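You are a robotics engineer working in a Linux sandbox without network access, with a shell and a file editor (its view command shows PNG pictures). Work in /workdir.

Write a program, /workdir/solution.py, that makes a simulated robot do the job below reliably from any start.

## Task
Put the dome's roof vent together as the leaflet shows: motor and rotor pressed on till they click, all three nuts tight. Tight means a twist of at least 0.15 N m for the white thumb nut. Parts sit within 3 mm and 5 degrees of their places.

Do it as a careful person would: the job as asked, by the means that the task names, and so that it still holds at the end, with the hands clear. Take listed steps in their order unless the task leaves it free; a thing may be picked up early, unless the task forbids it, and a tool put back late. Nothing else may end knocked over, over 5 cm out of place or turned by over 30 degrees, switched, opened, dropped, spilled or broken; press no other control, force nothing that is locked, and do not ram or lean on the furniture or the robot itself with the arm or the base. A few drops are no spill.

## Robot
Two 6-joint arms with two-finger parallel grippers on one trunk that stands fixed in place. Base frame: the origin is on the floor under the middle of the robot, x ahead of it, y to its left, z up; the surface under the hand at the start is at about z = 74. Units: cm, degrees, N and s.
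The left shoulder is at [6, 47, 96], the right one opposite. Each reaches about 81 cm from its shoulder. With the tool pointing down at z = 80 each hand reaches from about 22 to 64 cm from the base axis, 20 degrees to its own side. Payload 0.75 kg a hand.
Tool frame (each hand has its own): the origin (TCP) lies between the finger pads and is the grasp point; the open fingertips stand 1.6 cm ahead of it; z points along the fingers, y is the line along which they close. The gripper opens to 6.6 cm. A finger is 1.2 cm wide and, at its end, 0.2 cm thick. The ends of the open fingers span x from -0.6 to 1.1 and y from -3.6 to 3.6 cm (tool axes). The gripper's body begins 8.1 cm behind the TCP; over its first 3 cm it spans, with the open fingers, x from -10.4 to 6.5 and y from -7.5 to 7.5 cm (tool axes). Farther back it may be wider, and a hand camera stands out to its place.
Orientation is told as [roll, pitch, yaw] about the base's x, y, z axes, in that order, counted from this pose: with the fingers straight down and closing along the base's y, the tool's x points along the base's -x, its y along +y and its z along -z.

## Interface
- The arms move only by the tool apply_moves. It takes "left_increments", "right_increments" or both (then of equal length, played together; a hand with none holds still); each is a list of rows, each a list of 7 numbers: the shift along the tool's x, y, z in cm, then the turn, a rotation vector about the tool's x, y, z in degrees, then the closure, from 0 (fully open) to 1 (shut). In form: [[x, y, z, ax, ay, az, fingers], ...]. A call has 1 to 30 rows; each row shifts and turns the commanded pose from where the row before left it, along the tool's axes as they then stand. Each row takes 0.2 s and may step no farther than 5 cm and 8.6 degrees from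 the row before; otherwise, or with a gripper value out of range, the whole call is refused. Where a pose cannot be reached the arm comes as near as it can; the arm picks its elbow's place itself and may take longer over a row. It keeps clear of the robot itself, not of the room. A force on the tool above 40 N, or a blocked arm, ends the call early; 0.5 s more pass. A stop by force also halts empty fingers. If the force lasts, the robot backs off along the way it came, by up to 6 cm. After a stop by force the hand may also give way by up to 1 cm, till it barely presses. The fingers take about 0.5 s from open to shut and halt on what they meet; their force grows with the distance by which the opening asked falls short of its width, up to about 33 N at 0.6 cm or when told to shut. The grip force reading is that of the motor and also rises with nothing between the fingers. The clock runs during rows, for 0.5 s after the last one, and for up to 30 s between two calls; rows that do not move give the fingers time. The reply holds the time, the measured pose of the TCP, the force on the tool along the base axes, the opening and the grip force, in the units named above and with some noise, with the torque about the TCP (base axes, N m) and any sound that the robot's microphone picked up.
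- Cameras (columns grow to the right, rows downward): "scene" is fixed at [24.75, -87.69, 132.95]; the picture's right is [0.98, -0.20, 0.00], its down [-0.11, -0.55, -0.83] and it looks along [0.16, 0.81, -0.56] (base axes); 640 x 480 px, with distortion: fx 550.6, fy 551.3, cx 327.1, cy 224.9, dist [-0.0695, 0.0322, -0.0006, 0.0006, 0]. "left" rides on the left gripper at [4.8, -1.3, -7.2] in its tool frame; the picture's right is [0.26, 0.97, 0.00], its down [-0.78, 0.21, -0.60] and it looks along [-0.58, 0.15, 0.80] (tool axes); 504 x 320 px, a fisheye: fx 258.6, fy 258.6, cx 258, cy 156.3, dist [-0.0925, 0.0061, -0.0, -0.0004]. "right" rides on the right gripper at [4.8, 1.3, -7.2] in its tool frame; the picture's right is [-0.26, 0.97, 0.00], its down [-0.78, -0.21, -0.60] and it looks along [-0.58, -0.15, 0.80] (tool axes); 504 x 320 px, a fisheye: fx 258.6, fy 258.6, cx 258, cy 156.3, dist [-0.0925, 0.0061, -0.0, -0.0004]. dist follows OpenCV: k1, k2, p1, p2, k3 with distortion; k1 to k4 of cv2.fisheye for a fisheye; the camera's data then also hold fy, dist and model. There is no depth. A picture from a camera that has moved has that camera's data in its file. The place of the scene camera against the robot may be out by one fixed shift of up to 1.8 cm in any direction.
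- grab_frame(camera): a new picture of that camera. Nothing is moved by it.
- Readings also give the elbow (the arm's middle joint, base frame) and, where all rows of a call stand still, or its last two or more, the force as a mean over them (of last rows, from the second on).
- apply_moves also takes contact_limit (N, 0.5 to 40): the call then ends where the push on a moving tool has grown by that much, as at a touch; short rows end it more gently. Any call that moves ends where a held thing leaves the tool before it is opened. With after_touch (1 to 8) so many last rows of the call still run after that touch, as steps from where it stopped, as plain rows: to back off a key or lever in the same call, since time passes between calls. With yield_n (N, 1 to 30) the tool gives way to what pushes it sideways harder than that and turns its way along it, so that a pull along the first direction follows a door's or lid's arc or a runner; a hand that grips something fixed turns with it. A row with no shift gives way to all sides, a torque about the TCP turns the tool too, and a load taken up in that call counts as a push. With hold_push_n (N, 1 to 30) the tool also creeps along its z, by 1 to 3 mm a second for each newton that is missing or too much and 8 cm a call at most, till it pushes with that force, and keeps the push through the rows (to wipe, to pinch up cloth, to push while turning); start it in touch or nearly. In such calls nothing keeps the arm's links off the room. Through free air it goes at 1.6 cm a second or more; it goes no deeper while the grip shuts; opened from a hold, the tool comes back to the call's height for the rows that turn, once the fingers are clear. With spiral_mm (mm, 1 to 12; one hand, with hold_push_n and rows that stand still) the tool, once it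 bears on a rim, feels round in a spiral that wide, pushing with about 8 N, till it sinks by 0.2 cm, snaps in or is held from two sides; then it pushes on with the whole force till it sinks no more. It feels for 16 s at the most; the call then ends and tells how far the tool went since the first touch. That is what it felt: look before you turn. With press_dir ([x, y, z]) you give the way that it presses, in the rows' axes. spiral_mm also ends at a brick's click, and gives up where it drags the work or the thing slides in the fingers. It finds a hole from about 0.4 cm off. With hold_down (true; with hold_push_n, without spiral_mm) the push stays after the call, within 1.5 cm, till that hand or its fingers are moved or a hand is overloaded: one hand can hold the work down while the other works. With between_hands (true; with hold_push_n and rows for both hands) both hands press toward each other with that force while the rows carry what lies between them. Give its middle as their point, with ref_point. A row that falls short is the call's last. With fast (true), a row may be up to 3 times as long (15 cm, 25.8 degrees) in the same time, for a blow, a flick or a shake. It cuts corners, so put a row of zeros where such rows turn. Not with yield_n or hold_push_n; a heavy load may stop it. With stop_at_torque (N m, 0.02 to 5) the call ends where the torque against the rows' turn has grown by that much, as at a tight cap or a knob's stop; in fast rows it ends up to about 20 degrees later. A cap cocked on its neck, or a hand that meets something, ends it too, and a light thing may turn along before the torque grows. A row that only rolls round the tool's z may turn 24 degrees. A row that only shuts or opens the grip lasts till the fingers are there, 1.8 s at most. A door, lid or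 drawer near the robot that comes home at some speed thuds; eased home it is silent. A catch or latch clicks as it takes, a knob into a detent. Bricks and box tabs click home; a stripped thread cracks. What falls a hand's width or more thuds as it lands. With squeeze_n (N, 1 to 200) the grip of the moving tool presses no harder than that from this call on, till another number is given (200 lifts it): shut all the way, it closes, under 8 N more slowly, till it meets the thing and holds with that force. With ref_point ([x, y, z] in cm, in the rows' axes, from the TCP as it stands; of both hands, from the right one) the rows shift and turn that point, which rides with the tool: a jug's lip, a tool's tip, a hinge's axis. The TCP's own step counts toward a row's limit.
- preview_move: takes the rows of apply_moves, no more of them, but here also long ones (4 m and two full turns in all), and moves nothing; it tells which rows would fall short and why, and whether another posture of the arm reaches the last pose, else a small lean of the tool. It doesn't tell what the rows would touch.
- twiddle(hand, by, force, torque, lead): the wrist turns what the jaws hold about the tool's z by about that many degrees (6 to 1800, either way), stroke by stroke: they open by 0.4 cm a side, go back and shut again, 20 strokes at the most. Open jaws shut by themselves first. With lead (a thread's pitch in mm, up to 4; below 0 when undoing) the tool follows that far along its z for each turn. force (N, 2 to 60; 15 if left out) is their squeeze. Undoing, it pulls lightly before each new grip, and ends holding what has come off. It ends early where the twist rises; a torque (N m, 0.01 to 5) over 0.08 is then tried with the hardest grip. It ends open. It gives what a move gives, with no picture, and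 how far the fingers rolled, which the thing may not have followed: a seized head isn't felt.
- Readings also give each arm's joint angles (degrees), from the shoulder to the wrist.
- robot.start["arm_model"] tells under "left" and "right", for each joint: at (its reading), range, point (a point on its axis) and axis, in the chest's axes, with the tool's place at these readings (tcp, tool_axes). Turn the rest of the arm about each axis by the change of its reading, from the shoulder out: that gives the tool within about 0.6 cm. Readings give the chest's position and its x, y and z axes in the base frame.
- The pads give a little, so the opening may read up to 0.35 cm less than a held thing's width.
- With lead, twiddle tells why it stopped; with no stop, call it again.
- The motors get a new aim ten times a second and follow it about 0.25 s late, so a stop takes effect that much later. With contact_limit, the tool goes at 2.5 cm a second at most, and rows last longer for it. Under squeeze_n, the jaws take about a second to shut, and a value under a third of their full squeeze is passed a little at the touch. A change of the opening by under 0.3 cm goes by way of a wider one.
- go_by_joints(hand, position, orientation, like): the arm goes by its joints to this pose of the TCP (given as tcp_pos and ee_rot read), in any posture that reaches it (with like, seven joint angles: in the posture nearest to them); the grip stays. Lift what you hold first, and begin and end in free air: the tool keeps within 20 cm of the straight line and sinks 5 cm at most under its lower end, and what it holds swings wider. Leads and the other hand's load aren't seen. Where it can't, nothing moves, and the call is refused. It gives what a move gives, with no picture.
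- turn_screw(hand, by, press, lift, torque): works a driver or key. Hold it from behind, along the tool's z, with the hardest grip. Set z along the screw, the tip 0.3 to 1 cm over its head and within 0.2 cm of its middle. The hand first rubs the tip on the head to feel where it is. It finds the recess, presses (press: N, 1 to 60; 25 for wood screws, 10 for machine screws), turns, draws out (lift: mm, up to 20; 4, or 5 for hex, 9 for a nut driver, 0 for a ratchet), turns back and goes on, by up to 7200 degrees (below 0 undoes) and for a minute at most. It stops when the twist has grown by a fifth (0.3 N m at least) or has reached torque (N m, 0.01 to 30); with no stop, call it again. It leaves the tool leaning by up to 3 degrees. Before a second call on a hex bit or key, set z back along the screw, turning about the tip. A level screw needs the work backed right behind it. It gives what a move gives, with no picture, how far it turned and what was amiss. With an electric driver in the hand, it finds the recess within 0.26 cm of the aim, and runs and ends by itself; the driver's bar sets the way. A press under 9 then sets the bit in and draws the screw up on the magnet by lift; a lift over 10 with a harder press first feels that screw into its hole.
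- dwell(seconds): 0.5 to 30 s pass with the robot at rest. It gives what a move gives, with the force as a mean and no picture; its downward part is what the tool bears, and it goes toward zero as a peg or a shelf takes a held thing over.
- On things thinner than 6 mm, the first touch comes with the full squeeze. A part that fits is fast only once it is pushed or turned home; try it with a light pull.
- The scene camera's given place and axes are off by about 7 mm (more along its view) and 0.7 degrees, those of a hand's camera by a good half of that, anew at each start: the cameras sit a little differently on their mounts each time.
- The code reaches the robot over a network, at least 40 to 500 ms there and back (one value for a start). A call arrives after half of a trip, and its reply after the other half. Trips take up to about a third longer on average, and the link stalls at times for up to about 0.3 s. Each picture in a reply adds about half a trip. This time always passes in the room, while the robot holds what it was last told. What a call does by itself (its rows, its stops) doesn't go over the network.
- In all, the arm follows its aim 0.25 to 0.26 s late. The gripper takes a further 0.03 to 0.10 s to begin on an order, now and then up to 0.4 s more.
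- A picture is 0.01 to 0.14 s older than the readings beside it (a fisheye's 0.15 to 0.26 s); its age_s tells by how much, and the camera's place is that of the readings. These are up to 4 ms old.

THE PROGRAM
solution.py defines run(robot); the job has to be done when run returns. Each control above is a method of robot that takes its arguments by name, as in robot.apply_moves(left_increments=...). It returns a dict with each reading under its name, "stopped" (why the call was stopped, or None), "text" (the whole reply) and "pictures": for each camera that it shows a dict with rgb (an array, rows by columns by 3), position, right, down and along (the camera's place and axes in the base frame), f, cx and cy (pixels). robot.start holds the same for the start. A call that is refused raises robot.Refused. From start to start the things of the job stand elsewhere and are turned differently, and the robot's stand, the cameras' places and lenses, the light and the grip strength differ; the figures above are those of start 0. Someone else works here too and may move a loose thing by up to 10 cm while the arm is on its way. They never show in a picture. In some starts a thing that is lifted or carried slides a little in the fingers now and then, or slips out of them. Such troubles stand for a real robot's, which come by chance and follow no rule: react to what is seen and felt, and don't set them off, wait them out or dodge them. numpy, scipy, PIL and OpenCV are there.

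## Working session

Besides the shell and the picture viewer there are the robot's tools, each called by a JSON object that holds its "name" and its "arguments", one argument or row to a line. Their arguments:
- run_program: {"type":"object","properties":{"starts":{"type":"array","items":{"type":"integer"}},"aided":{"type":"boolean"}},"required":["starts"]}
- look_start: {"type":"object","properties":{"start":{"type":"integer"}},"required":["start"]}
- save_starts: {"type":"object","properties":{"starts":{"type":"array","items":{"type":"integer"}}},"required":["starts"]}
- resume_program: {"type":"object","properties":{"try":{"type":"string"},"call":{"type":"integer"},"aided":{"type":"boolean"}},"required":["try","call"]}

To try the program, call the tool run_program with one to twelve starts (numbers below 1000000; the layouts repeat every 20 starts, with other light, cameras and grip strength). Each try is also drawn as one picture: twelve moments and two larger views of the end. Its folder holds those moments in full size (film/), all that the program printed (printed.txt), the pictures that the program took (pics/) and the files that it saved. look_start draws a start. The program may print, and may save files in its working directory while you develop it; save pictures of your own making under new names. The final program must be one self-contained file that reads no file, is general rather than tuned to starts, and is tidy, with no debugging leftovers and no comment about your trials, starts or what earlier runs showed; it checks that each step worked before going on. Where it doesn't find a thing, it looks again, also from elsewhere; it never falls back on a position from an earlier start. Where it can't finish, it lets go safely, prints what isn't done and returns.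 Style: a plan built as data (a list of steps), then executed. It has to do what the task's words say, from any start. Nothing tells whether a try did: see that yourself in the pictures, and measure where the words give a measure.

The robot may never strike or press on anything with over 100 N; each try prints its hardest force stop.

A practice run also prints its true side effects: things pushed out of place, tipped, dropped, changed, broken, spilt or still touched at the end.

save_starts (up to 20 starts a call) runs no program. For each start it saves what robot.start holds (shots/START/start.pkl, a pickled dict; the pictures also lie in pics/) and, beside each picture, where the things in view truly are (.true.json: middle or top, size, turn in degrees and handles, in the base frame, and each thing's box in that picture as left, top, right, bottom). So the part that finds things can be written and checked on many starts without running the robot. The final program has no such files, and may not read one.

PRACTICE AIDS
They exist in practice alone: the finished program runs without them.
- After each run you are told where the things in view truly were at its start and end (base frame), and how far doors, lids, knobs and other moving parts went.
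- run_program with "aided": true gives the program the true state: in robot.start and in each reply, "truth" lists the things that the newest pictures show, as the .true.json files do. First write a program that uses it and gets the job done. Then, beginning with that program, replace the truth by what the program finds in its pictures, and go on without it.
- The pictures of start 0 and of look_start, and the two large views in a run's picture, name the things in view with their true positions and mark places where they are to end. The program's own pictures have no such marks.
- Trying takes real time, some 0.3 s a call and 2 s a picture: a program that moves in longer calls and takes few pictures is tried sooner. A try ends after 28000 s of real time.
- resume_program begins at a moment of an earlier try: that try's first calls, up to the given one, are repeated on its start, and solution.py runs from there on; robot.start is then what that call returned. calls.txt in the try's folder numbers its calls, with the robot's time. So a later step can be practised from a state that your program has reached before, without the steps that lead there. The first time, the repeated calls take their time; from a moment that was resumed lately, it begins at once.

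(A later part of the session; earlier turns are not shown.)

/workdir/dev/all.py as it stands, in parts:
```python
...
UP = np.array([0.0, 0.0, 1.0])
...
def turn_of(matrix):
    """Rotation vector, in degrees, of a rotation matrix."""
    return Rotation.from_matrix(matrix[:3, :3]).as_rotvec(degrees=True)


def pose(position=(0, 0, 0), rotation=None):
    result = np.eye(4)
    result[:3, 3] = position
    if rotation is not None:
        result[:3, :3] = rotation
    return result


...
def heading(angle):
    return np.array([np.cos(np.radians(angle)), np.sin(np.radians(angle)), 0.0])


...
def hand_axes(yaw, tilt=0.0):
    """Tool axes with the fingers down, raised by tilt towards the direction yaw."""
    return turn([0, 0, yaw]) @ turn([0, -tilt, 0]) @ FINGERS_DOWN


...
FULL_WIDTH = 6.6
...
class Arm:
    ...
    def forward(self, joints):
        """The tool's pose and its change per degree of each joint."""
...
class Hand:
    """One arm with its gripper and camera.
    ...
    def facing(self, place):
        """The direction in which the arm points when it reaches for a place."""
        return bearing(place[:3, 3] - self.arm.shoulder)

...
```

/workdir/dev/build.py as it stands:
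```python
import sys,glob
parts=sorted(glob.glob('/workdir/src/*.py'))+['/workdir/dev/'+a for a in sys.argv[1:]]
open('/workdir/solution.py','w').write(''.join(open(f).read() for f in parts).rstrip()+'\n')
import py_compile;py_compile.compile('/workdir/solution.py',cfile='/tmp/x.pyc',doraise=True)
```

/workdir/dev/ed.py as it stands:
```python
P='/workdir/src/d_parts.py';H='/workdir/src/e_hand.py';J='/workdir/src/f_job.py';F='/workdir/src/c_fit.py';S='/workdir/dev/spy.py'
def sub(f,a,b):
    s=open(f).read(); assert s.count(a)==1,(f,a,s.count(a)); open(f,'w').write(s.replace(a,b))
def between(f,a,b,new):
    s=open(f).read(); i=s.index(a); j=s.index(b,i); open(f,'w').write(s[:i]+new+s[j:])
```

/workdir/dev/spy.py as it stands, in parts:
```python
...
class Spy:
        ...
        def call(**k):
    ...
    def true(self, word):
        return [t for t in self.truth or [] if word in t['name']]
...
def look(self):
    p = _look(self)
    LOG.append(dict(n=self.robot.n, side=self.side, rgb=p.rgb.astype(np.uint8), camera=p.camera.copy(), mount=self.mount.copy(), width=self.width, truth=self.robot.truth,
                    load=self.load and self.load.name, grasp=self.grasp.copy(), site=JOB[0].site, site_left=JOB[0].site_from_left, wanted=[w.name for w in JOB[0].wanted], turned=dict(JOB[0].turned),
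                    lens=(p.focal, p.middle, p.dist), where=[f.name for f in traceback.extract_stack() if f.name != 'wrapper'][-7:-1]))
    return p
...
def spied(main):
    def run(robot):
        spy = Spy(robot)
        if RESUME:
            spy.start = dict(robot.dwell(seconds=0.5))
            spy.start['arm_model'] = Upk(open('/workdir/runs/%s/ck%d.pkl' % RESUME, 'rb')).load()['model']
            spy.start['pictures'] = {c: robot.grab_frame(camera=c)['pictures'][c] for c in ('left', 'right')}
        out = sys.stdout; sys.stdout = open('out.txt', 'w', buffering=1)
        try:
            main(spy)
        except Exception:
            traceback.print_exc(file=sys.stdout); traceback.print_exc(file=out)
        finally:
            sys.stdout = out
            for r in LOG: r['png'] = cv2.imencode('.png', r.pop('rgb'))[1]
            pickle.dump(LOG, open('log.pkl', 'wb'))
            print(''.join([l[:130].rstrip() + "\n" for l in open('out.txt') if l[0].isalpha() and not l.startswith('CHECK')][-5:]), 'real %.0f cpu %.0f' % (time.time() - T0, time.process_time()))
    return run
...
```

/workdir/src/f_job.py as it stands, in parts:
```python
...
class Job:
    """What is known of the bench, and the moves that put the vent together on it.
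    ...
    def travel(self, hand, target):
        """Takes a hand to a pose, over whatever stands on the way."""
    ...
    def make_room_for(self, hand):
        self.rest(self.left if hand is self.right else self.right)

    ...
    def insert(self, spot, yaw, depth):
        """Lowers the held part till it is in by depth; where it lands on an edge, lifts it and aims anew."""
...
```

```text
truly, at the start (base frame, cm): vent housing middle [48.2, -14.2, 77.8], turned -90.0 degrees; insect screen middle [52.5, -35.7, 75.4], turned -91.0 degrees; solar hood middle [50.7, 5.8, 75.0], turned -90.0 degrees; fan motor middle [28.9, -11.8, 75.7], turned -88.0 degrees; fan rotor middle [35.0, -28.8, 75.0], turned -82.0 degrees; white thumb nut middle [35.0, 8.1, 74.8], turned -96.0 degrees; white thumb nut middle [30.4, 0.0, 74.8], turned -90.0 degrees; white thumb nut middle [37.0, -1.9, 74.8], turned -81.0 degrees; vent leaflet middle [72.0, -31.2, 87.3], turned -90.0 degrees; green mosaic pane middle [54.7, -52.9, 79.4], turned 0.0 degrees; brass post middle [35.7, -59.2, 79.8], turned -90.0 degrees; brass post middle [40.7, -59.2, 79.8], turned -90.0 degrees
truly, at the end (base frame, cm): vent housing middle [48.3, -15.1, 77.8], turned -98.0 degrees; insect screen middle [48.3, -15.1, 78.8], turned -84.0 degrees; solar hood middle [48.3, -15.1, 81.2], turned -99.0 degrees; white thumb nut middle [35.0, 8.1, 74.8], turned -96.0 degrees; white thumb nut middle [44.1, -20.4, 81.5], turned -72.0 degrees; white thumb nut middle [37.0, -1.9, 74.8], turned -81.0 degrees; vent leaflet middle [72.0, -31.2, 87.3], turned -90.0 degrees; green mosaic pane middle [54.7, -52.9, 79.4], turned 0.0 degrees; yellow mosaic pane middle [54.7, -56.5, 79.4], turned 0.0 degrees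; brass post middle [40.7, -59.2, 79.8], turned -90.0 degrees; brass post middle [35.7, -59.2, 79.8], turned -90.0 degrees; dome door middle [33.8, 69.4, 100.2], turned to 0.0 degrees (shut 0.0, open 95.0); purple mosaic pane middle [54.7, -60.1, 79.4], turned 0.0 degrees; pane holder middle [54.7, -61.7, 74.9], turned -90.0 degrees; brass post middle [40.7, -64.2, 79.8], turned -90.0 degrees; brass post middle [35.7, -64.2, 79.8], turned -90.0 degrees
truly, parts that move: dome door turns from 0 (shut) to 95 (open) degrees: 0 at the start, 0 to 0 on the way, 0 at the end
.front(self.home) - bearing(STUDS[stud]), leeway)
    ~~~~~~~~~~~~~~~^^^^^^^^^^^^^^^^^^^^^^^^^^^^^^^^^^^^^^^^^^^^^^^^^^^^^^
  File "solution.py", line 1620, in wrapper
    if before: print('>', spy.n, spy.t, name, *map(short, a)); return fn(self, *a, **k)
                                                                      ~~^^^^^^^^^^^^^^^
  File "solution.py", line 1477, in place_vent
    self.make_room_for(hand)
    ~~~~~~~~~~~~~~~~~~^^^^^^
  File "solution.py", line 930, in make_room_for
    self.rest(self.left if hand is self.right else self.right)
    ~~~~~~~~~^^^^^^^^^^^^^^^^^^^^^^^^^^^^^^^^^^^^^^^^^^^^^^^^^
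  File "solution.py", line 927, in rest
    self.travel(hand, station(*RESTS[hand.side]))
    ~~~~~~~~~~~^^^^^^^^^^^^^^^^^^^^^^^^^^^^^^^^^^
  File "solution.py", line 923, in travel
    hand.anchor()
    ~~~~~~~~~~~^^
  File "solution.py", line 763, in anchor
    reply = self.call("go_by_joints", hand=self.side, position=position, orientation=orientation, like=self.angles)
  File "solution.py", line 748, in call
    reply = getattr(self.robot, control)(**arguments)
  File "solution.py", line 1580, in call
    print(self.n, r['t'], '/'.join(st), s[0], *['%s=%s' % (a[-4:], len(b) if 'incr' in a else np.round(b, 2)) for a, b in k.items()], r[s + '_tcp_pos'], r[s + '_ee_rot'], 'F', r[s + '_ft_force'], 'T', r[s + '_torque'], 'w', r[s + '_width'], r[s + '_gripper_force'], extra or '', file=self.f, flush=True)
                                                                                              ~~~~~~~~^^^^^^
    return _wrapfunc(a, 'round', decimals=decimals, out=out)
    return _wrapit(obj, method, *args, **kwds)
    result = getattr(arr, method)(*args, **kwds)
numpy._core._exceptions._UFuncNoLoopError: ufunc 'multiply' did not contain a loop with signature matching types (dtype('<U4'), dtype('float64')) -> None
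Traceback (most recent call last):
numpy._core._exceptions._UFuncNoLoopError: ufunc 'multiply' did not contain a loop with signature matching types (dtype('<U4'), dt
 real 574 cpu 28

start 133: the program ran to its end; ended at 337 s after 256 calls; force stops 0; side effects: none; picture: runs/040_start133/film.png
truly, at the start (base frame, cm): vent housing middle [48.3, -13.6, 77.8], turned -81.0 degrees; insect screen middle [51.2, -33.7, 75.4], turned -85.0 degrees; solar hood middle [50.7, 5.8, 75.0], turned -90.0 degrees; fan motor middle [30.3, -18.9, 75.7], turned -52.0 degrees; fan rotor middle [35.1, -30.9, 75.0], turned -106.0 degrees; white thumb nut middle [29.9, 8.5, 74.8], turned -111.0 degrees; white thumb nut middle [30.4, 0.4, 74.8], turned -81.0 degrees; white thumb nut middle [30.8, -8.9, 74.8], turned -106.0 degrees; vent leaflet middle [72.0, -31.2, 87.3], turned -90.0 degrees; brass post middle [35.7, -59.2, 79.8], turned -90.0 degrees; green mosaic pane middle [54.7, -52.9, 79.4], turned 0.0 degrees; brass post middle [40.7, -59.2, 79.8], turned -90.0 degrees
truly, at the end (base frame, cm): vent housing middle [48.2, -14.6, 77.8], turned -87.0 degrees; insect screen middle [48.2, -14.5, 78.8], turned -69.0 degrees; solar hood middle [48.2, -14.6, 81.2], turned -87.0 degrees; white thumb nut middle [29.9, 8.5, 74.8], turned -111.0 degrees; white thumb nut middle [30.4, 0.4, 74.8], turned -81.0 degrees; white thumb nut middle [45.1, -20.6, 81.5], turned -81.0 degrees; vent leaflet middle [72.0, -31.2, 87.3], turned -90.0 degrees; green mosaic pane middle [54.7, -52.9, 79.4], turned 0.0 degrees; yellow mosaic pane middle [54.7, -56.5, 79.4], turned 0.0 degrees; brass post middle [40.7, -59.2, 79.8], turned -90.0 degrees; brass post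 middle [35.7, -59.2, 79.8], turned -90.0 degrees; dome door middle [33.8, 69.4, 100.2], turned to 0.0 degrees (shut 0.0, open 95.0); purple mosaic pane middle [54.7, -60.1, 79.4], turned 0.0 degrees; pane holder middle [54.7, -61.7, 74.9], turned -90.0 degrees; brass post middle [40.7, -64.2, 79.8], turned -90.0 degrees; purple mosaic pane middle [54.7, -63.7, 79.4], turned 0.0 degrees
truly, parts that move: dome door turns from 0 (shut) to 95 (open) degrees: 0 at the start, 0 to 0 on the way, 0 at the end
.front(self.home) - bearing(STUDS[stud]), leeway)
    ~~~~~~~~~~~~~~~^^^^^^^^^^^^^^^^^^^^^^^^^^^^^^^^^^^^^^^^^^^^^^^^^^^^^^
  File "solution.py", line 1620, in wrapper
    if before: print('>', spy.n, spy.t, name, *map(short, a)); return fn(self, *a, **k)
                                                                      ~~^^^^^^^^^^^^^^^
  File "solution.py", line 1477, in place_vent
    self.make_room_for(hand)
    ~~~~~~~~~~~~~~~~~~^^^^^^
  File "solution.py", line 930, in make_room_for
    self.rest(self.left if hand is self.right else self.right)
    ~~~~~~~~~^^^^^^^^^^^^^^^^^^^^^^^^^^^^^^^^^^^^^^^^^^^^^^^^^
  File "solution.py", line 927, in rest
    self.travel(hand, station(*RESTS[hand.side]))
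    ~~~~~~~~~~~^^^^^^^^^^^^^^^^^^^^^^^^^^^^^^^^^^
  File "solution.py", line 923, in travel
    hand.anchor()
    ~~~~~~~~~~~^^
  File "solution.py", line 763, in anchor
    reply = self.call("go_by_joints", hand=self.side, position=position, orientation=orientation, like=self.angles)
  File "solution.py", line 748, in call
    reply = getattr(self.robot, control)(**arguments)
  File "solution.py", line 1580, in call
    print(self.n, r['t'], '/'.join(st), s[0], *['%s=%s' % (a[-4:], len(b) if 'incr' in a else np.round(b, 2)) for a, b in k.items()], r[s + '_tcp_pos'], r[s + '_ee_rot'], 'F', r[s + '_ft_force'], 'T', r[s + '_torque'], 'w', r[s + '_width'], r[s + '_gripper_force'], extra or '', file=self.f, flush=True)
                                                                                              ~~~~~~~~^^^^^^
    return _wrapfunc(a, 'round', decimals=decimals, out=out)
    return _wrapit(obj, method, *args, **kwds)
    result = getattr(arr, method)(*args, **kwds)
numpy._core._exceptions._UFuncNoLoopError: ufunc 'multiply' did not contain a loop with signature matching types (dtype('<U4'), dtype('float64')) -> None
Traceback (most recent call last):
numpy._core._exceptions._UFuncNoLoopError: ufunc 'multiply' did not contain a loop with signature matching types (dtype('<U4'), dt
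 real 576 cpu 24

start 136: the program ran to its end; ended at 466 s after 328 calls; force stops 0; side effects: none; picture: runs/040_start136/film.png
truly, at the start (base frame, cm): vent housing middle [48.2, -14.2, 77.8], turned -90.0 degrees; insect screen middle [51.1, -34.4, 75.4], turned -67.0 degrees; solar hood middle [50.7, 5.8, 75.0], turned -90.0 degrees; fan motor middle [28.9, -18.7, 75.7], turned -60.0 degrees; fan rotor middle [34.3, -30.5, 75.0], turned -97.0 degrees; white thumb nut middle [29.4, -2.6, 74.8], turned -85.0 degrees; white thumb nut middle [31.6, 2.5, 74.8], turned -85.0 degrees; white thumb nut middle [36.3, -2.8, 74.8], turned -103.0 degrees; vent leaflet middle [72.0, -31.2, 87.3], turned -90.0 degrees; green mosaic pane middle [54.7, -52.9, 79.4], turned 0.0 degrees; yellow mosaic pane middle [54.7, -56.5, 79.4], turned 0.0 degrees; brass post middle [40.7, -59.2, 79.8], turned -90.0 degrees; brass post middle [35.7, -59.2, 79.8], turned -90.0 degrees; purple mosaic pane middle [54.7, -60.1, 79.4], turned 0.0 degrees; brass post middle [40.7, -64.2, 79.8], turned -90.0 degrees; purple mosaic pane middle [54.7, -63.7, 79.4], turned 0.0 degrees
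truly, at the end (base frame, cm): vent housing middle [48.1, -14.4, 77.8], turned -88.0 degrees; insect screen middle [48.1, -14.5, 78.8], turned -49.0 degrees; solar hood middle [48.2, -14.4, 81.2], turned -88.0 degrees; white thumb nut middle [44.9, -20.4, 81.5], turned -59.0 degrees; white thumb nut middle [31.6, 2.5, 74.8], turned -85.0 degrees; white thumb nut middle [36.3, -2.8, 74.8], turned -103.0 degrees; vent leaflet middle [72.0, -31.2, 87.3], turned -90.0 degrees; green mosaic pane middle [54.7, -52.9, 79.4], turned 0.0 degrees; yellow mosaic pane middle [54.7, -56.5, 79.4], turned 0.0 degrees; brass post middle [40.7, -59.2, 79.8], turned -90.0 degrees; brass post middle [35.7, -59.2, 79.8], turned -90.0 degrees; purple mosaic pane middle [54.7, -60.1, 79.4], turned 0.0 degrees; dome door middle [33.8, 69.4, 100.2], turned to 0.0 degrees (shut 0.0, open 95.0); pane holder middle [54.7, -61.7, 74.9], turned -90.0 degrees; brass post middle [40.7, -64.2, 79.8], turned -90.0 degrees; purple mosaic pane middle [54.7, -63.7, 79.4], turned 0.0 degrees
truly, parts that move: dome door turns from 0 (shut) to 95 (open) degrees: 0 at the start, 0 to 0 on the way, 0 at the end
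.front(self.home) - bearing(STUDS[stud]), leeway)
    ~~~~~~~~~~~~~~~^^^^^^^^^^^^^^^^^^^^^^^^^^^^^^^^^^^^^^^^^^^^^^^^^^^^^^
  File "solution.py", line 1620, in wrapper
    if before: print('>', spy.n, spy.t, name, *map(short, a)); return fn(self, *a, **k)
                                                                      ~~^^^^^^^^^^^^^^^
  File "solution.py", line 1477, in place_vent
    self.make_room_for(hand)
    ~~~~~~~~~~~~~~~~~~^^^^^^
  File "solution.py", line 930, in make_room_for
    self.rest(self.left if hand is self.right else self.right)
    ~~~~~~~~~^^^^^^^^^^^^^^^^^^^^^^^^^^^^^^^^^^^^^^^^^^^^^^^^^
  File "solution.py", line 927, in rest
    self.travel(hand, station(*RESTS[hand.side]))
    ~~~~~~~~~~~^^^^^^^^^^^^^^^^^^^^^^^^^^^^^^^^^^
  File "solution.py", line 923, in travel
    hand.anchor()
    ~~~~~~~~~~~^^
  File "solution.py", line 763, in anchor
    reply = self.call("go_by_joints", hand=self.side, position=position, orientation=orientation, like=self.angles)
  File "solution.py", line 748, in call
    reply = getattr(self.robot, control)(**arguments)
  File "solution.py", line 1580, in call
    print(self.n, r['t'], '/'.join(st), s[0], *['%s=%s' % (a[-4:], len(b) if 'incr' in a else np.round(b, 2)) for a, b in k.items()], r[s + '_tcp_pos'], r[s + '_ee_rot'], 'F', r[s + '_ft_force'], 'T', r[s + '_torque'], 'w', r[s + '_width'], r[s + '_gripper_force'], extra or '', file=self.f, flush=True)
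                                                                                              ~~~~~~~~^^^^^^
    return _wrapfunc(a, 'round', decimals=decimals, out=out)
    return _wrapit(obj, method, *args, **kwds)
    result = getattr(arr, method)(*args, **kwds)
numpy._core._exceptions._UFuncNoLoopError: ufunc 'multiply' did not contain a loop with signature matching types (dtype('<U4'), dtype('float64')) -> None
Traceback (most recent call last):
numpy._core._exceptions._UFuncNoLoopError: ufunc 'multiply' did not contain a loop with signature matching types (dtype('<U4'), dt
 real 735 cpu 34

start 137: the program ran to its end; ended at 326 s after 254 calls; force stops 0; side effects: none; picture: runs/040_start137/film.png
truly, at the start (base frame, cm): vent housing middle [48.2, -14.2, 77.8], turned -90.0 degrees; insect screen middle [52.7, -34.8, 75.4], turned -86.0 degrees; solar hood middle [51.7, 5.3, 75.0], turned -93.0 degrees; fan motor middle [31.9, -22.0, 75.7], turned -71.0 degrees; fan rotor middle [36.7, -31.1, 75.0], turned -90.0 degrees; white thumb nut middle [32.1, 10.5, 74.8], turned -69.0 degrees; white thumb nut middle [28.3, -1.5, 74.8], turned -64.0 degrees; white thumb nut middle [33.9, -4.9, 74.8], turned -96.0 degrees; brass post middle [40.7, -59.2, 79.8], turned -90.0 degrees; brass post middle [35.7, -59.2, 79.8], turned -90.0 degrees; green mosaic pane middle [54.7, -52.9, 79.4], turned 0.0 degrees; yellow mosaic pane middle [54.7, -56.5, 79.4], turned 0.0 degrees; brass post middle [40.7, -64.2, 79.8], turned -90.0 degrees; brass post middle [35.7, -64.2, 79.8], turned -90.0 degrees; purple mosaic pane middle [54.7, -60.1, 79.4], turned 0.0 degrees; vent leaflet middle [72.0, -31.2, 87.3], turned -90.0 degrees
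truly, at the end (base frame, cm): vent housing middle [48.6, -16.0, 77.8], turned -100.0 degrees; insect screen middle [48.6, -16.0, 78.8], turned -80.0 degrees; solar hood middle [48.7, -16.0, 81.2], turned -100.0 degrees; white thumb nut middle [32.1, 10.5, 74.8], turned -69.0 degrees; white thumb nut middle [28.3, -1.5, 74.8], turned -64.0 degrees; white thumb nut middle [44.2, -21.1, 81.5], turned -69.0 degrees; vent leaflet middle [72.0, -31.2, 87.3], turned -90.0 degrees; green mosaic pane middle [54.7, -52.9, 79.4], turned 0.0 degrees; yellow mosaic pane middle [54.7, -56.5, 79.4], turned 0.0 degrees; brass post middle [40.7, -59.2, 79.8], turned -90.0 degrees; brass post middle [35.7, -59.2, 79.8], turned -90.0 degrees; purple mosaic pane middle [54.7, -60.1, 79.4], turned 0.0 degrees; dome door middle [33.8, 69.4, 100.2], turned to 0.0 degrees (shut 0.0, open 95.0); pane holder middle [54.7, -61.7, 74.9], turned -90.0 degrees; brass post middle [40.7, -64.2, 79.8], turned -90.0 degrees; brass post middle [35.7, -64.2, 79.8], turned -90.0 degrees
truly, parts that move: dome door turns from 0 (shut) to 95 (open) degrees: 0 at the start, 0 to 0 on the way, 0 at the end
.front(self.home) - bearing(STUDS[stud]), leeway)
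    ~~~~~~~~~~~~~~~^^^^^^^^^^^^^^^^^^^^^^^^^^^^^^^^^^^^^^^^^^^^^^^^^^^^^^
  File "solution.py", line 1620, in wrapper
    if before: print('>', spy.n, spy.t, name, *map(short, a)); return fn(self, *a, **k)
                                                                      ~~^^^^^^^^^^^^^^^
  File "solution.py", line 1477, in place_vent
    self.make_room_for(hand)
    ~~~~~~~~~~~~~~~~~~^^^^^^
  File "solution.py", line 930, in make_room_for
    self.rest(self.left if hand is self.right else self.right)
    ~~~~~~~~~^^^^^^^^^^^^^^^^^^^^^^^^^^^^^^^^^^^^^^^^^^^^^^^^^
  File "solution.py", line 927, in rest
    self.travel(hand, station(*RESTS[hand.side]))
    ~~~~~~~~~~~^^^^^^^^^^^^^^^^^^^^^^^^^^^^^^^^^^
  File "solution.py", line 923, in travel
    hand.anchor()
    ~~~~~~~~~~~^^
  File "solution.py", line 763, in anchor
    reply = self.call("go_by_joints", hand=self.side, position=position, orientation=orientation, like=self.angles)
  File "solution.py", line 748, in call
    reply = getattr(self.robot, control)(**arguments)
  File "solution.py", line 1580, in call
    print(self.n, r['t'], '/'.join(st), s[0], *['%s=%s' % (a[-4:], len(b) if 'incr' in a else np.round(b, 2)) for a, b in k.items()], r[s + '_tcp_pos'], r[s + '_ee_rot'], 'F', r[s + '_ft_force'], 'T', r[s + '_torque'], 'w', r[s + '_width'], r[s + '_gripper_force'], extra or '', file=self.f, flush=True)
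                                                                                              ~~~~~~~~^^^^^^
    return _wrapfunc(a, 'round', decimals=decimals, out=out)
    return _wrapit(obj, method, *args, **kwds)
    result = getattr(arr, method)(*args, **kwds)
numpy._core._exceptions._UFuncNoLoopError: ufunc 'multiply' did not contain a loop with signature matching types (dtype('<U4'), dtype('float64')) -> None
Traceback (most recent call last):
numpy._core._exceptions._UFuncNoLoopError: ufunc 'multiply' did not contain a loop with signature matching types (dtype('<U4'), dt
 real 576 cpu 40

start 138: the program ran to its end; ended at 375 s after 327 calls; force stops 0; side effects: none; picture: runs/040_start138/film.png
truly, at the start (base frame, cm): vent housing middle [47.2, -14.0, 77.8], turned -69.0 degrees; insect screen middle [51.7, -37.2, 75.4], turned -76.0 degrees; solar hood middle [50.7, 5.8, 75.0], turned -90.0 degrees; fan motor middle [29.6, -17.3, 75.7], turned -70.0 degrees; fan rotor middle [35.3, -30.0, 75.0], turned -103.0 degrees; white thumb nut middle [37.3, 13.1, 74.8], turned -90.0 degrees; white thumb nut middle [29.8, 0.9, 74.8], turned -91.0 degrees; white thumb nut middle [33.9, -2.7, 74.8], turned -60.0 degrees; green mosaic pane middle [54.7, -52.9, 79.4], turned 0.0 degrees; vent leaflet middle [72.0, -31.2, 87.3], turned -90.0 degrees; brass post middle [40.7, -59.2, 79.8], turned -90.0 degrees; brass post middle [35.7, -59.2, 79.8], turned -90.0 degrees; yellow mosaic pane middle [54.7, -56.5, 79.4], turned 0.0 degrees; purple mosaic pane middle [54.7, -60.1, 79.4], turned 0.0 degrees; brass post middle [40.7, -64.2, 79.8], turned -90.0 degrees; brass post middle [35.7, -64.2, 79.8], turned -90.0 degrees
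truly, at the end (base frame, cm): vent housing middle [48.0, -14.7, 77.8], turned -89.0 degrees; insect screen middle [48.0, -14.7, 78.8], turned -56.0 degrees; solar hood middle [47.9, -14.8, 81.2], turned -89.0 degrees; white thumb nut middle [37.3, 13.1, 74.8], turned -90.0 degrees; white thumb nut middle [29.8, 0.9, 74.8], turned -91.0 degrees; white thumb nut middle [44.7, -20.7, 81.5], turned -43.0 degrees; vent leaflet middle [72.0, -31.2, 87.3], turned -90.0 degrees; green mosaic pane middle [54.7, -52.9, 79.4], turned 0.0 degrees; yellow mosaic pane middle [54.7, -56.5, 79.4], turned 0.0 degrees; brass post middle [40.7, -59.2, 79.8], turned -90.0 degrees; brass post middle [35.7, -59.2, 79.8], turned -90.0 degrees; purple mosaic pane middle [54.7, -60.1, 79.4], turned 0.0 degrees; dome door middle [33.8, 69.4, 100.2], turned to 0.0 degrees (shut 0.0, open 95.0); pane holder middle [54.7, -61.7, 74.9], turned -90.0 degrees; brass post middle [40.7, -64.2, 79.8], turned -90.0 degrees; purple mosaic pane middle [54.7, -63.7, 79.4], turned 0.0 degrees
truly, parts that move: dome door turns from 0 (shut) to 95 (open) degrees: 0 at the start, 0 to 0 on the way, 0 at the end
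^^^^^^^^^^^^^^^^^^^^^^^^^^
  File "solution.py", line 1620, in wrapper
    if before: print('>', spy.n, spy.t, name, *map(short, a)); return fn(self, *a, **k)
                                                                      ~~^^^^^^^^^^^^^^^
  File "solution.py", line 1477, in place_vent
    self.make_room_for(hand)
    ~~~~~~~~~~~~~~~~~~^^^^^^
  File "solution.py", line 930, in make_room_for
    self.rest(self.left if hand is self.right else self.right)
    ~~~~~~~~~^^^^^^^^^^^^^^^^^^^^^^^^^^^^^^^^^^^^^^^^^^^^^^^^^
  File "solution.py", line 927, in rest
    self.travel(hand, station(*RESTS[hand.side]))
    ~~~~~~~~~~~^^^^^^^^^^^^^^^^^^^^^^^^^^^^^^^^^^
  File "solution.py", line 923, in travel
    hand.anchor()
    ~~~~~~~~~~~^^
  File "solution.py", line 763, in anchor
    reply = self.call("go_by_joints", hand=self.side, position=position, orientation=orientation, like=self.angles)
  File "solution.py", line 748, in call
    reply = getattr(self.robot, control)(**arguments)
  File "solution.py", line 1580, in call
    print(self.n, r['t'], '/'.join(st), s[0], *['%s=%s' % (a[-4:], len(b) if 'incr' in a else np.round(b, 2)) for a, b in k.items()], r[s + '_tcp_pos'], r[s + '_ee_rot'], 'F', r[s + '_ft_force'], 'T', r[s + '_torque'], 'w', r[s + '_width'], r[s + '_gripper_force'], extra or '', file=self.f, flush=True)
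                                                                                              ~~~~~~~~^^^^^^
    return _wrapfunc(a, 'round', decimals=decimals, out=out)
    return _wrapit(obj, method, *args, **kwds)
    result = getattr(arr, method)(*args, **kwds)
numpy._core._exceptions._UFuncNoLoopError: ufunc 'multiply' did not contain a loop with signature matching types (dtype('<U4'), dtype('float64')) -> None
press the motor into its cup till it clicks: the motor was lost from sight as the hand came down
Traceback (most recent call last):
numpy._core._exceptions._UFuncNoLoopError: ufunc 'multiply' did not contain a loop with signature matching types (dtype('<U4'), dt
 real 634 cpu 30

start 139: the program ran to its end; ended at 515 s after 389 calls; force stops 0; side effects: none; picture: runs/040_start139/film.png
truly, at the start (base frame, cm): vent housing middle [48.2, -14.2, 77.8], turned -90.0 degrees; insect screen middle [51.9, -34.4, 75.4], turned -73.0 degrees; solar hood middle [50.5, 5.4, 75.0], turned -89.0 degrees; fan motor middle [31.4, -22.5, 75.7], turned -57.0 degrees; fan rotor middle [34.1, -33.0, 75.0], turned -104.0 degrees; white thumb nut middle [34.8, 8.5, 74.8], turned -92.0 degrees; white thumb nut middle [34.7, 0.2, 74.8], turned -91.0 degrees; white thumb nut middle [28.3, -9.7, 74.8], turned -57.0 degrees; brass post middle [35.7, -59.2, 79.8], turned -90.0 degrees; brass post middle [40.7, -59.2, 79.8], turned -90.0 degrees; green mosaic pane middle [54.7, -52.9, 79.4], turned 0.0 degrees; yellow mosaic pane middle [54.7, -56.5, 79.4], turned 0.0 degrees; brass post middle [35.7, -64.2, 79.8], turned -90.0 degrees; brass post middle [40.7, -64.2, 79.8], turned -90.0 degrees; vent leaflet middle [72.0, -31.2, 87.3], turned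 -90.0 degrees; purple mosaic pane middle [54.7, -60.1, 79.4], turned 0.0 degrees
truly, at the end (base frame, cm): vent housing middle [48.6, -13.6, 77.8], turned 173.0 degrees; insect screen middle [48.6, -13.6, 78.8], turned -159.0 degrees; solar hood middle [48.6, -13.6, 81.2], turned 173.0 degrees; white thumb nut middle [34.8, 8.5, 74.8], turned -92.0 degrees; white thumb nut middle [47.8, -20.3, 81.5], turned -63.0 degrees; white thumb nut middle [43.1, -9.5, 81.5], turned -109.0 degrees; vent leaflet middle [72.0, -31.2, 87.3], turned -90.0 degrees; green mosaic pane middle [54.7, -52.9, 79.4], turned 0.0 degrees; yellow mosaic pane middle [54.7, -56.5, 79.4], turned 0.0 degrees; brass post middle [40.7, -59.2, 79.8], turned -90.0 degrees; purple mosaic pane middle [54.7, -60.1, 79.4], turned 0.0 degrees; brass post middle [35.7, -59.2, 79.8], turned -90.0 degrees; dome door middle [33.8, 69.4, 100.2], turned to 0.0 degrees (shut 0.0, open 95.0); pane holder middle [54.7, -61.7, 74.9], turned -90.0 degrees; purple mosaic pane middle [54.7, -63.7, 79.4], turned 0.0 degrees; brass post middle [40.7, -64.2, 79.8], turned -90.0 degrees
truly, parts that move: dome door turns from 0 (shut) to 95 (open) degrees: 0 at the start, 0 to 0 on the way, 0 at the end
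.front(self.home) - bearing(STUDS[stud]), leeway)
    ~~~~~~~~~~~~~~~^^^^^^^^^^^^^^^^^^^^^^^^^^^^^^^^^^^^^^^^^^^^^^^^^^^^^^
  File "solution.py", line 1620, in wrapper
    if before: print('>', spy.n, spy.t, name, *map(short, a)); return fn(self, *a, **k)
                                                                      ~~^^^^^^^^^^^^^^^
  File "solution.py", line 1477, in place_vent
    self.make_room_for(hand)
    ~~~~~~~~~~~~~~~~~~^^^^^^
  File "solution.py", line 930, in make_room_for
    self.rest(self.left if hand is self.right else self.right)
    ~~~~~~~~~^^^^^^^^^^^^^^^^^^^^^^^^^^^^^^^^^^^^^^^^^^^^^^^^^
  File "solution.py", line 927, in rest
    self.travel(hand, station(*RESTS[hand.side]))
    ~~~~~~~~~~~^^^^^^^^^^^^^^^^^^^^^^^^^^^^^^^^^^
  File "solution.py", line 923, in travel
    hand.anchor()
    ~~~~~~~~~~~^^
  File "solution.py", line 763, in anchor
    reply = self.call("go_by_joints", hand=self.side, position=position, orientation=orientation, like=self.angles)
  File "solution.py", line 748, in call
    reply = getattr(self.robot, control)(**arguments)
  File "solution.py", line 1580, in call
    print(self.n, r['t'], '/'.join(st), s[0], *['%s=%s' % (a[-4:], len(b) if 'incr' in a else np.round(b, 2)) for a, b in k.items()], r[s + '_tcp_pos'], r[s + '_ee_rot'], 'F', r[s + '_ft_force'], 'T', r[s + '_torque'], 'w', r[s + '_width'], r[s + '_gripper_force'], extra or '', file=self.f, flush=True)
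                                                                                              ~~~~~~~~^^^^^^
    return _wrapfunc(a, 'round', decimals=decimals, out=out)
    return _wrapit(obj, method, *args, **kwds)
    result = getattr(arr, method)(*args, **kwds)
numpy._core._exceptions._UFuncNoLoopError: ufunc 'multiply' did not contain a loop with signature matching types (dtype('<U4'), dtype('float64')) -> None
Traceback (most recent call last):
numpy._core._exceptions._UFuncNoLoopError: ufunc 'multiply' did not contain a loop with signature matching types (dtype('<U4'), dt
 real 928 cpu 27
```

```bash
cd /workdir && cat > /tmp/e.py <<'E'
import sys; sys.path.insert(0,'/workdir/dev')
from ed import *
sub(S,"for a, b in k.items()], r[s","for a, b in k.items() if name != 'go_by_joints' and not isinstance(b, str)], r[s")
sub(S,"traceback.print_exc(file=sys.stdout); traceback.print_exc(file=out)","traceback.print_exc(file=sys.stdout)")
E
python3 /tmp/e.py; for r in 105 123 138; do grep -a -B2 -A0 "lost from" runs/040_start$r/out.txt | sed -E 's/( r[0-9]\.[0-9]{2})+/ R/g' | cut -c1-200; grep -a -A12 "lost from" runs/040_start$r/out.txt | grep -a "take" | head -2| sed -E 's/( r[0-9]\.[0-9]{2})+/ R/g' | cut -c1-200; done; python3 dev/n.py 040_start138 | cut -c1-700
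```

```text
> 35 53.8 take right rotor [ 34.1  -30.81  73.98] y-22.0 t[0. 0.]
   39 take RAISED R 0.01/111  TRUE [36.6, -40.7, 75.0] y-89 t0 | [48.2, -14.2, 77.8] y-90 t0 
press the rotor onto the shaft till it clicks: the rotor was lost from sight as the hand came down
> 46 70.8 take right rotor [ 34.53 -40.71  74.05] y-21.5 t[0. 0.]
   56 take True R 0.83/108 0.85/98 0.84/78 G [0.45 0.   2.82] [ 0.2 -0.2] TRUE [36.5, -40.7, 75.0] y-90 t0 | [48.2, -14.2, 77.8] y-90 t0 
> 9 16.9 take right motor [ 28.18 -12.75  73.84] y0.0 t[-0.  0.]
   14 take RAISED R 0.12/99  TRUE [27.2, -22.3, 75.7] y-115 t0 | [48.2, -14.2, 77.8] y-90 t0 
press the motor into its cup till it clicks: the motor was lost from sight as the hand came down
> 21 34.2 take right motor [ 26.73 -22.23  73.84] y-0.0 t[ 0. -0.]
   33 take True R 0.86/105 0.88/106 0.93/82 G [ 0.56 -0.01  2.99] [0.2 0.4] TRUE [27.3, -22.2, 75.8] y-116 t0 | [48.2, -14.2, 77.8] y-90 t0 
> 11 20.6 take right motor [ 29.63 -17.02  73.99] y-0.0 t[-0. -0.]
   16 take RAISED R 0.08/85  TRUE [29.0, -24.2, 75.7] y-66 t0 | [47.2, -14.0, 77.8] y-69 t0 
press the motor into its cup till it clicks: the motor was lost from sight as the hand came down
> 23 36.6 take right motor [ 29.89 -24.07  73.74] y0.0 t[-0.  0.]
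   34 take True R 0.83/108 0.86/106 0.89/81 G [ 0.56 -0.01  3.01] [0.1 0.2] TRUE [29.0, -24.2, 75.8] y-66 t0 | [47.2, -14.0, 77.8] y-69 t0 
# /workdir/runs/040_start138

== start the first nut: | S n2.0/113 h-70 L-0 R15 z1.10 tw0.03 328 [ck6 call 238 t239.2 r370]
== tighten the first nut: | S n1.9/149 h-74 L-1 R14 z0.99 tw0.09 658 | S n1.8/178 h-76 L-0 R14 z0.89 tw0.01 987 | S n1.7/-155 h-81 L0 R16 z0.72 tw-0.02 1316 | S n1.6/-113 h-87 L-0 R16 z0.62 tw0.02 1645 | S n1.5/-78 h-88 L12 R14 z0.48 tw0.04 1975 <! 291 324.9 apply_moves tq> | S! n1.5/16 h-88 L2 R4 z0.73 tw-0.18 2245 | W0.38 n1.5/-12 h-88 L10 R6 z0.47 tw0.38 2301 | W0.44 n1.5/-43 h-89 L11 R5 z0.48 tw0.44 2343 [ck7 call 321 t365.0 r623]
== start the second nut: <Traceback (most recent call last):> <numpy._core._exceptions._UFuncNoLoopError: ufunc 'multiply' did not contain a loop with signature matching types (dtype('<U4'), dtype('float>
```

```bash
cd /workdir && cat > dev/drop.py <<'E'

DROPS = {'motor': 1, 'rotor': 1, 'screen': 1, 'hood': 1, 'nut': 3}; SEED = 0; LATE = 0.3
_play = Hand.play; RNG = [None]
def play(self, steps, **options):
    spy = SPY[0]
    if RNG[0] is None:
        key = int(abs(spy._r.start['left_tcp_pos'][0] * 100)); RNG[0] = np.random.default_rng(key + SEED)
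        if callable(DROPS): globals()['DROPS'] = DROPS(RNG[0])
    st = [f.name for f in traceback.extract_stack()]
    if self.load and DROPS.get(self.load.name) and 'travel' in st and 'put_down' not in st and len(steps) > 5:
        DROPS[self.load.name] -= 1
        k = int(RNG[0].uniform(LATE, 1) * len(steps)) - 1
        rows = [np.round([*s[:3, 3], *turn_of(s), 1.0 if i < k else max(1 - (self.width + 1.2) / FULL_WIDTH, 0)], 5).tolist() for i, s in enumerate(steps[:k + 2])]
        self.call('apply_moves', **{self.side + '_increments': rows})
        spy.dwell(seconds=1.5); spy.grab_frame(camera='scene')
        print('DROP', self.load.name, spy.n, '%d/%d' % (k, len(steps)), ' | '.join('%s t%g' % (t['centre'], t['tilt']) for t in spy.true(self.load.name)))
        self.command, self.adrift = self.arm.forward(self.joints)[0], True
        return 'the held thing left the tool'
    return _play(self, steps, **options)
Hand.play = play
E
cat > dev/opt.py <<'E'
ATTEMPTS = 9
DROPS = lambda rng: {['motor', 'rotor', 'screen', 'hood', 'nut', 'nut'][rng.integers(6)]: 7}
_seek = Job.seek; _sits = Job.sits
def extra_views(self):
    self.make_room_for(self.right); self.right.opening = FULL_WIDTH
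    for aside, back, up in ((0, 6, 12), (60, 6, 12), (-60, 6, 12), (0, 14, 12)):
        yaw = self.right.facing(self.site)
        self.travel(self.right, pose(self.site[:3, 3] + up * UP - back * heading(yaw + aside), hand_axes(yaw + aside))); self.right.look()
    raise RuntimeError('end')
def seek(self, part):
    try: return _seek(self, part)
    except Trouble: extra_views(self)
Job.seek = seek
LAST = 5
E
sed -i "s/if l\[0\].isalpha() and not l.startswith('CHECK')\]\[-5:\]/if l[0].isalpha() and not l.startswith(('CHECK', 'Traceback'))][-2:]/" dev/spy.py; python3 dev/build.py spy.py drop.py opt.py
```

```text
(no output)
```

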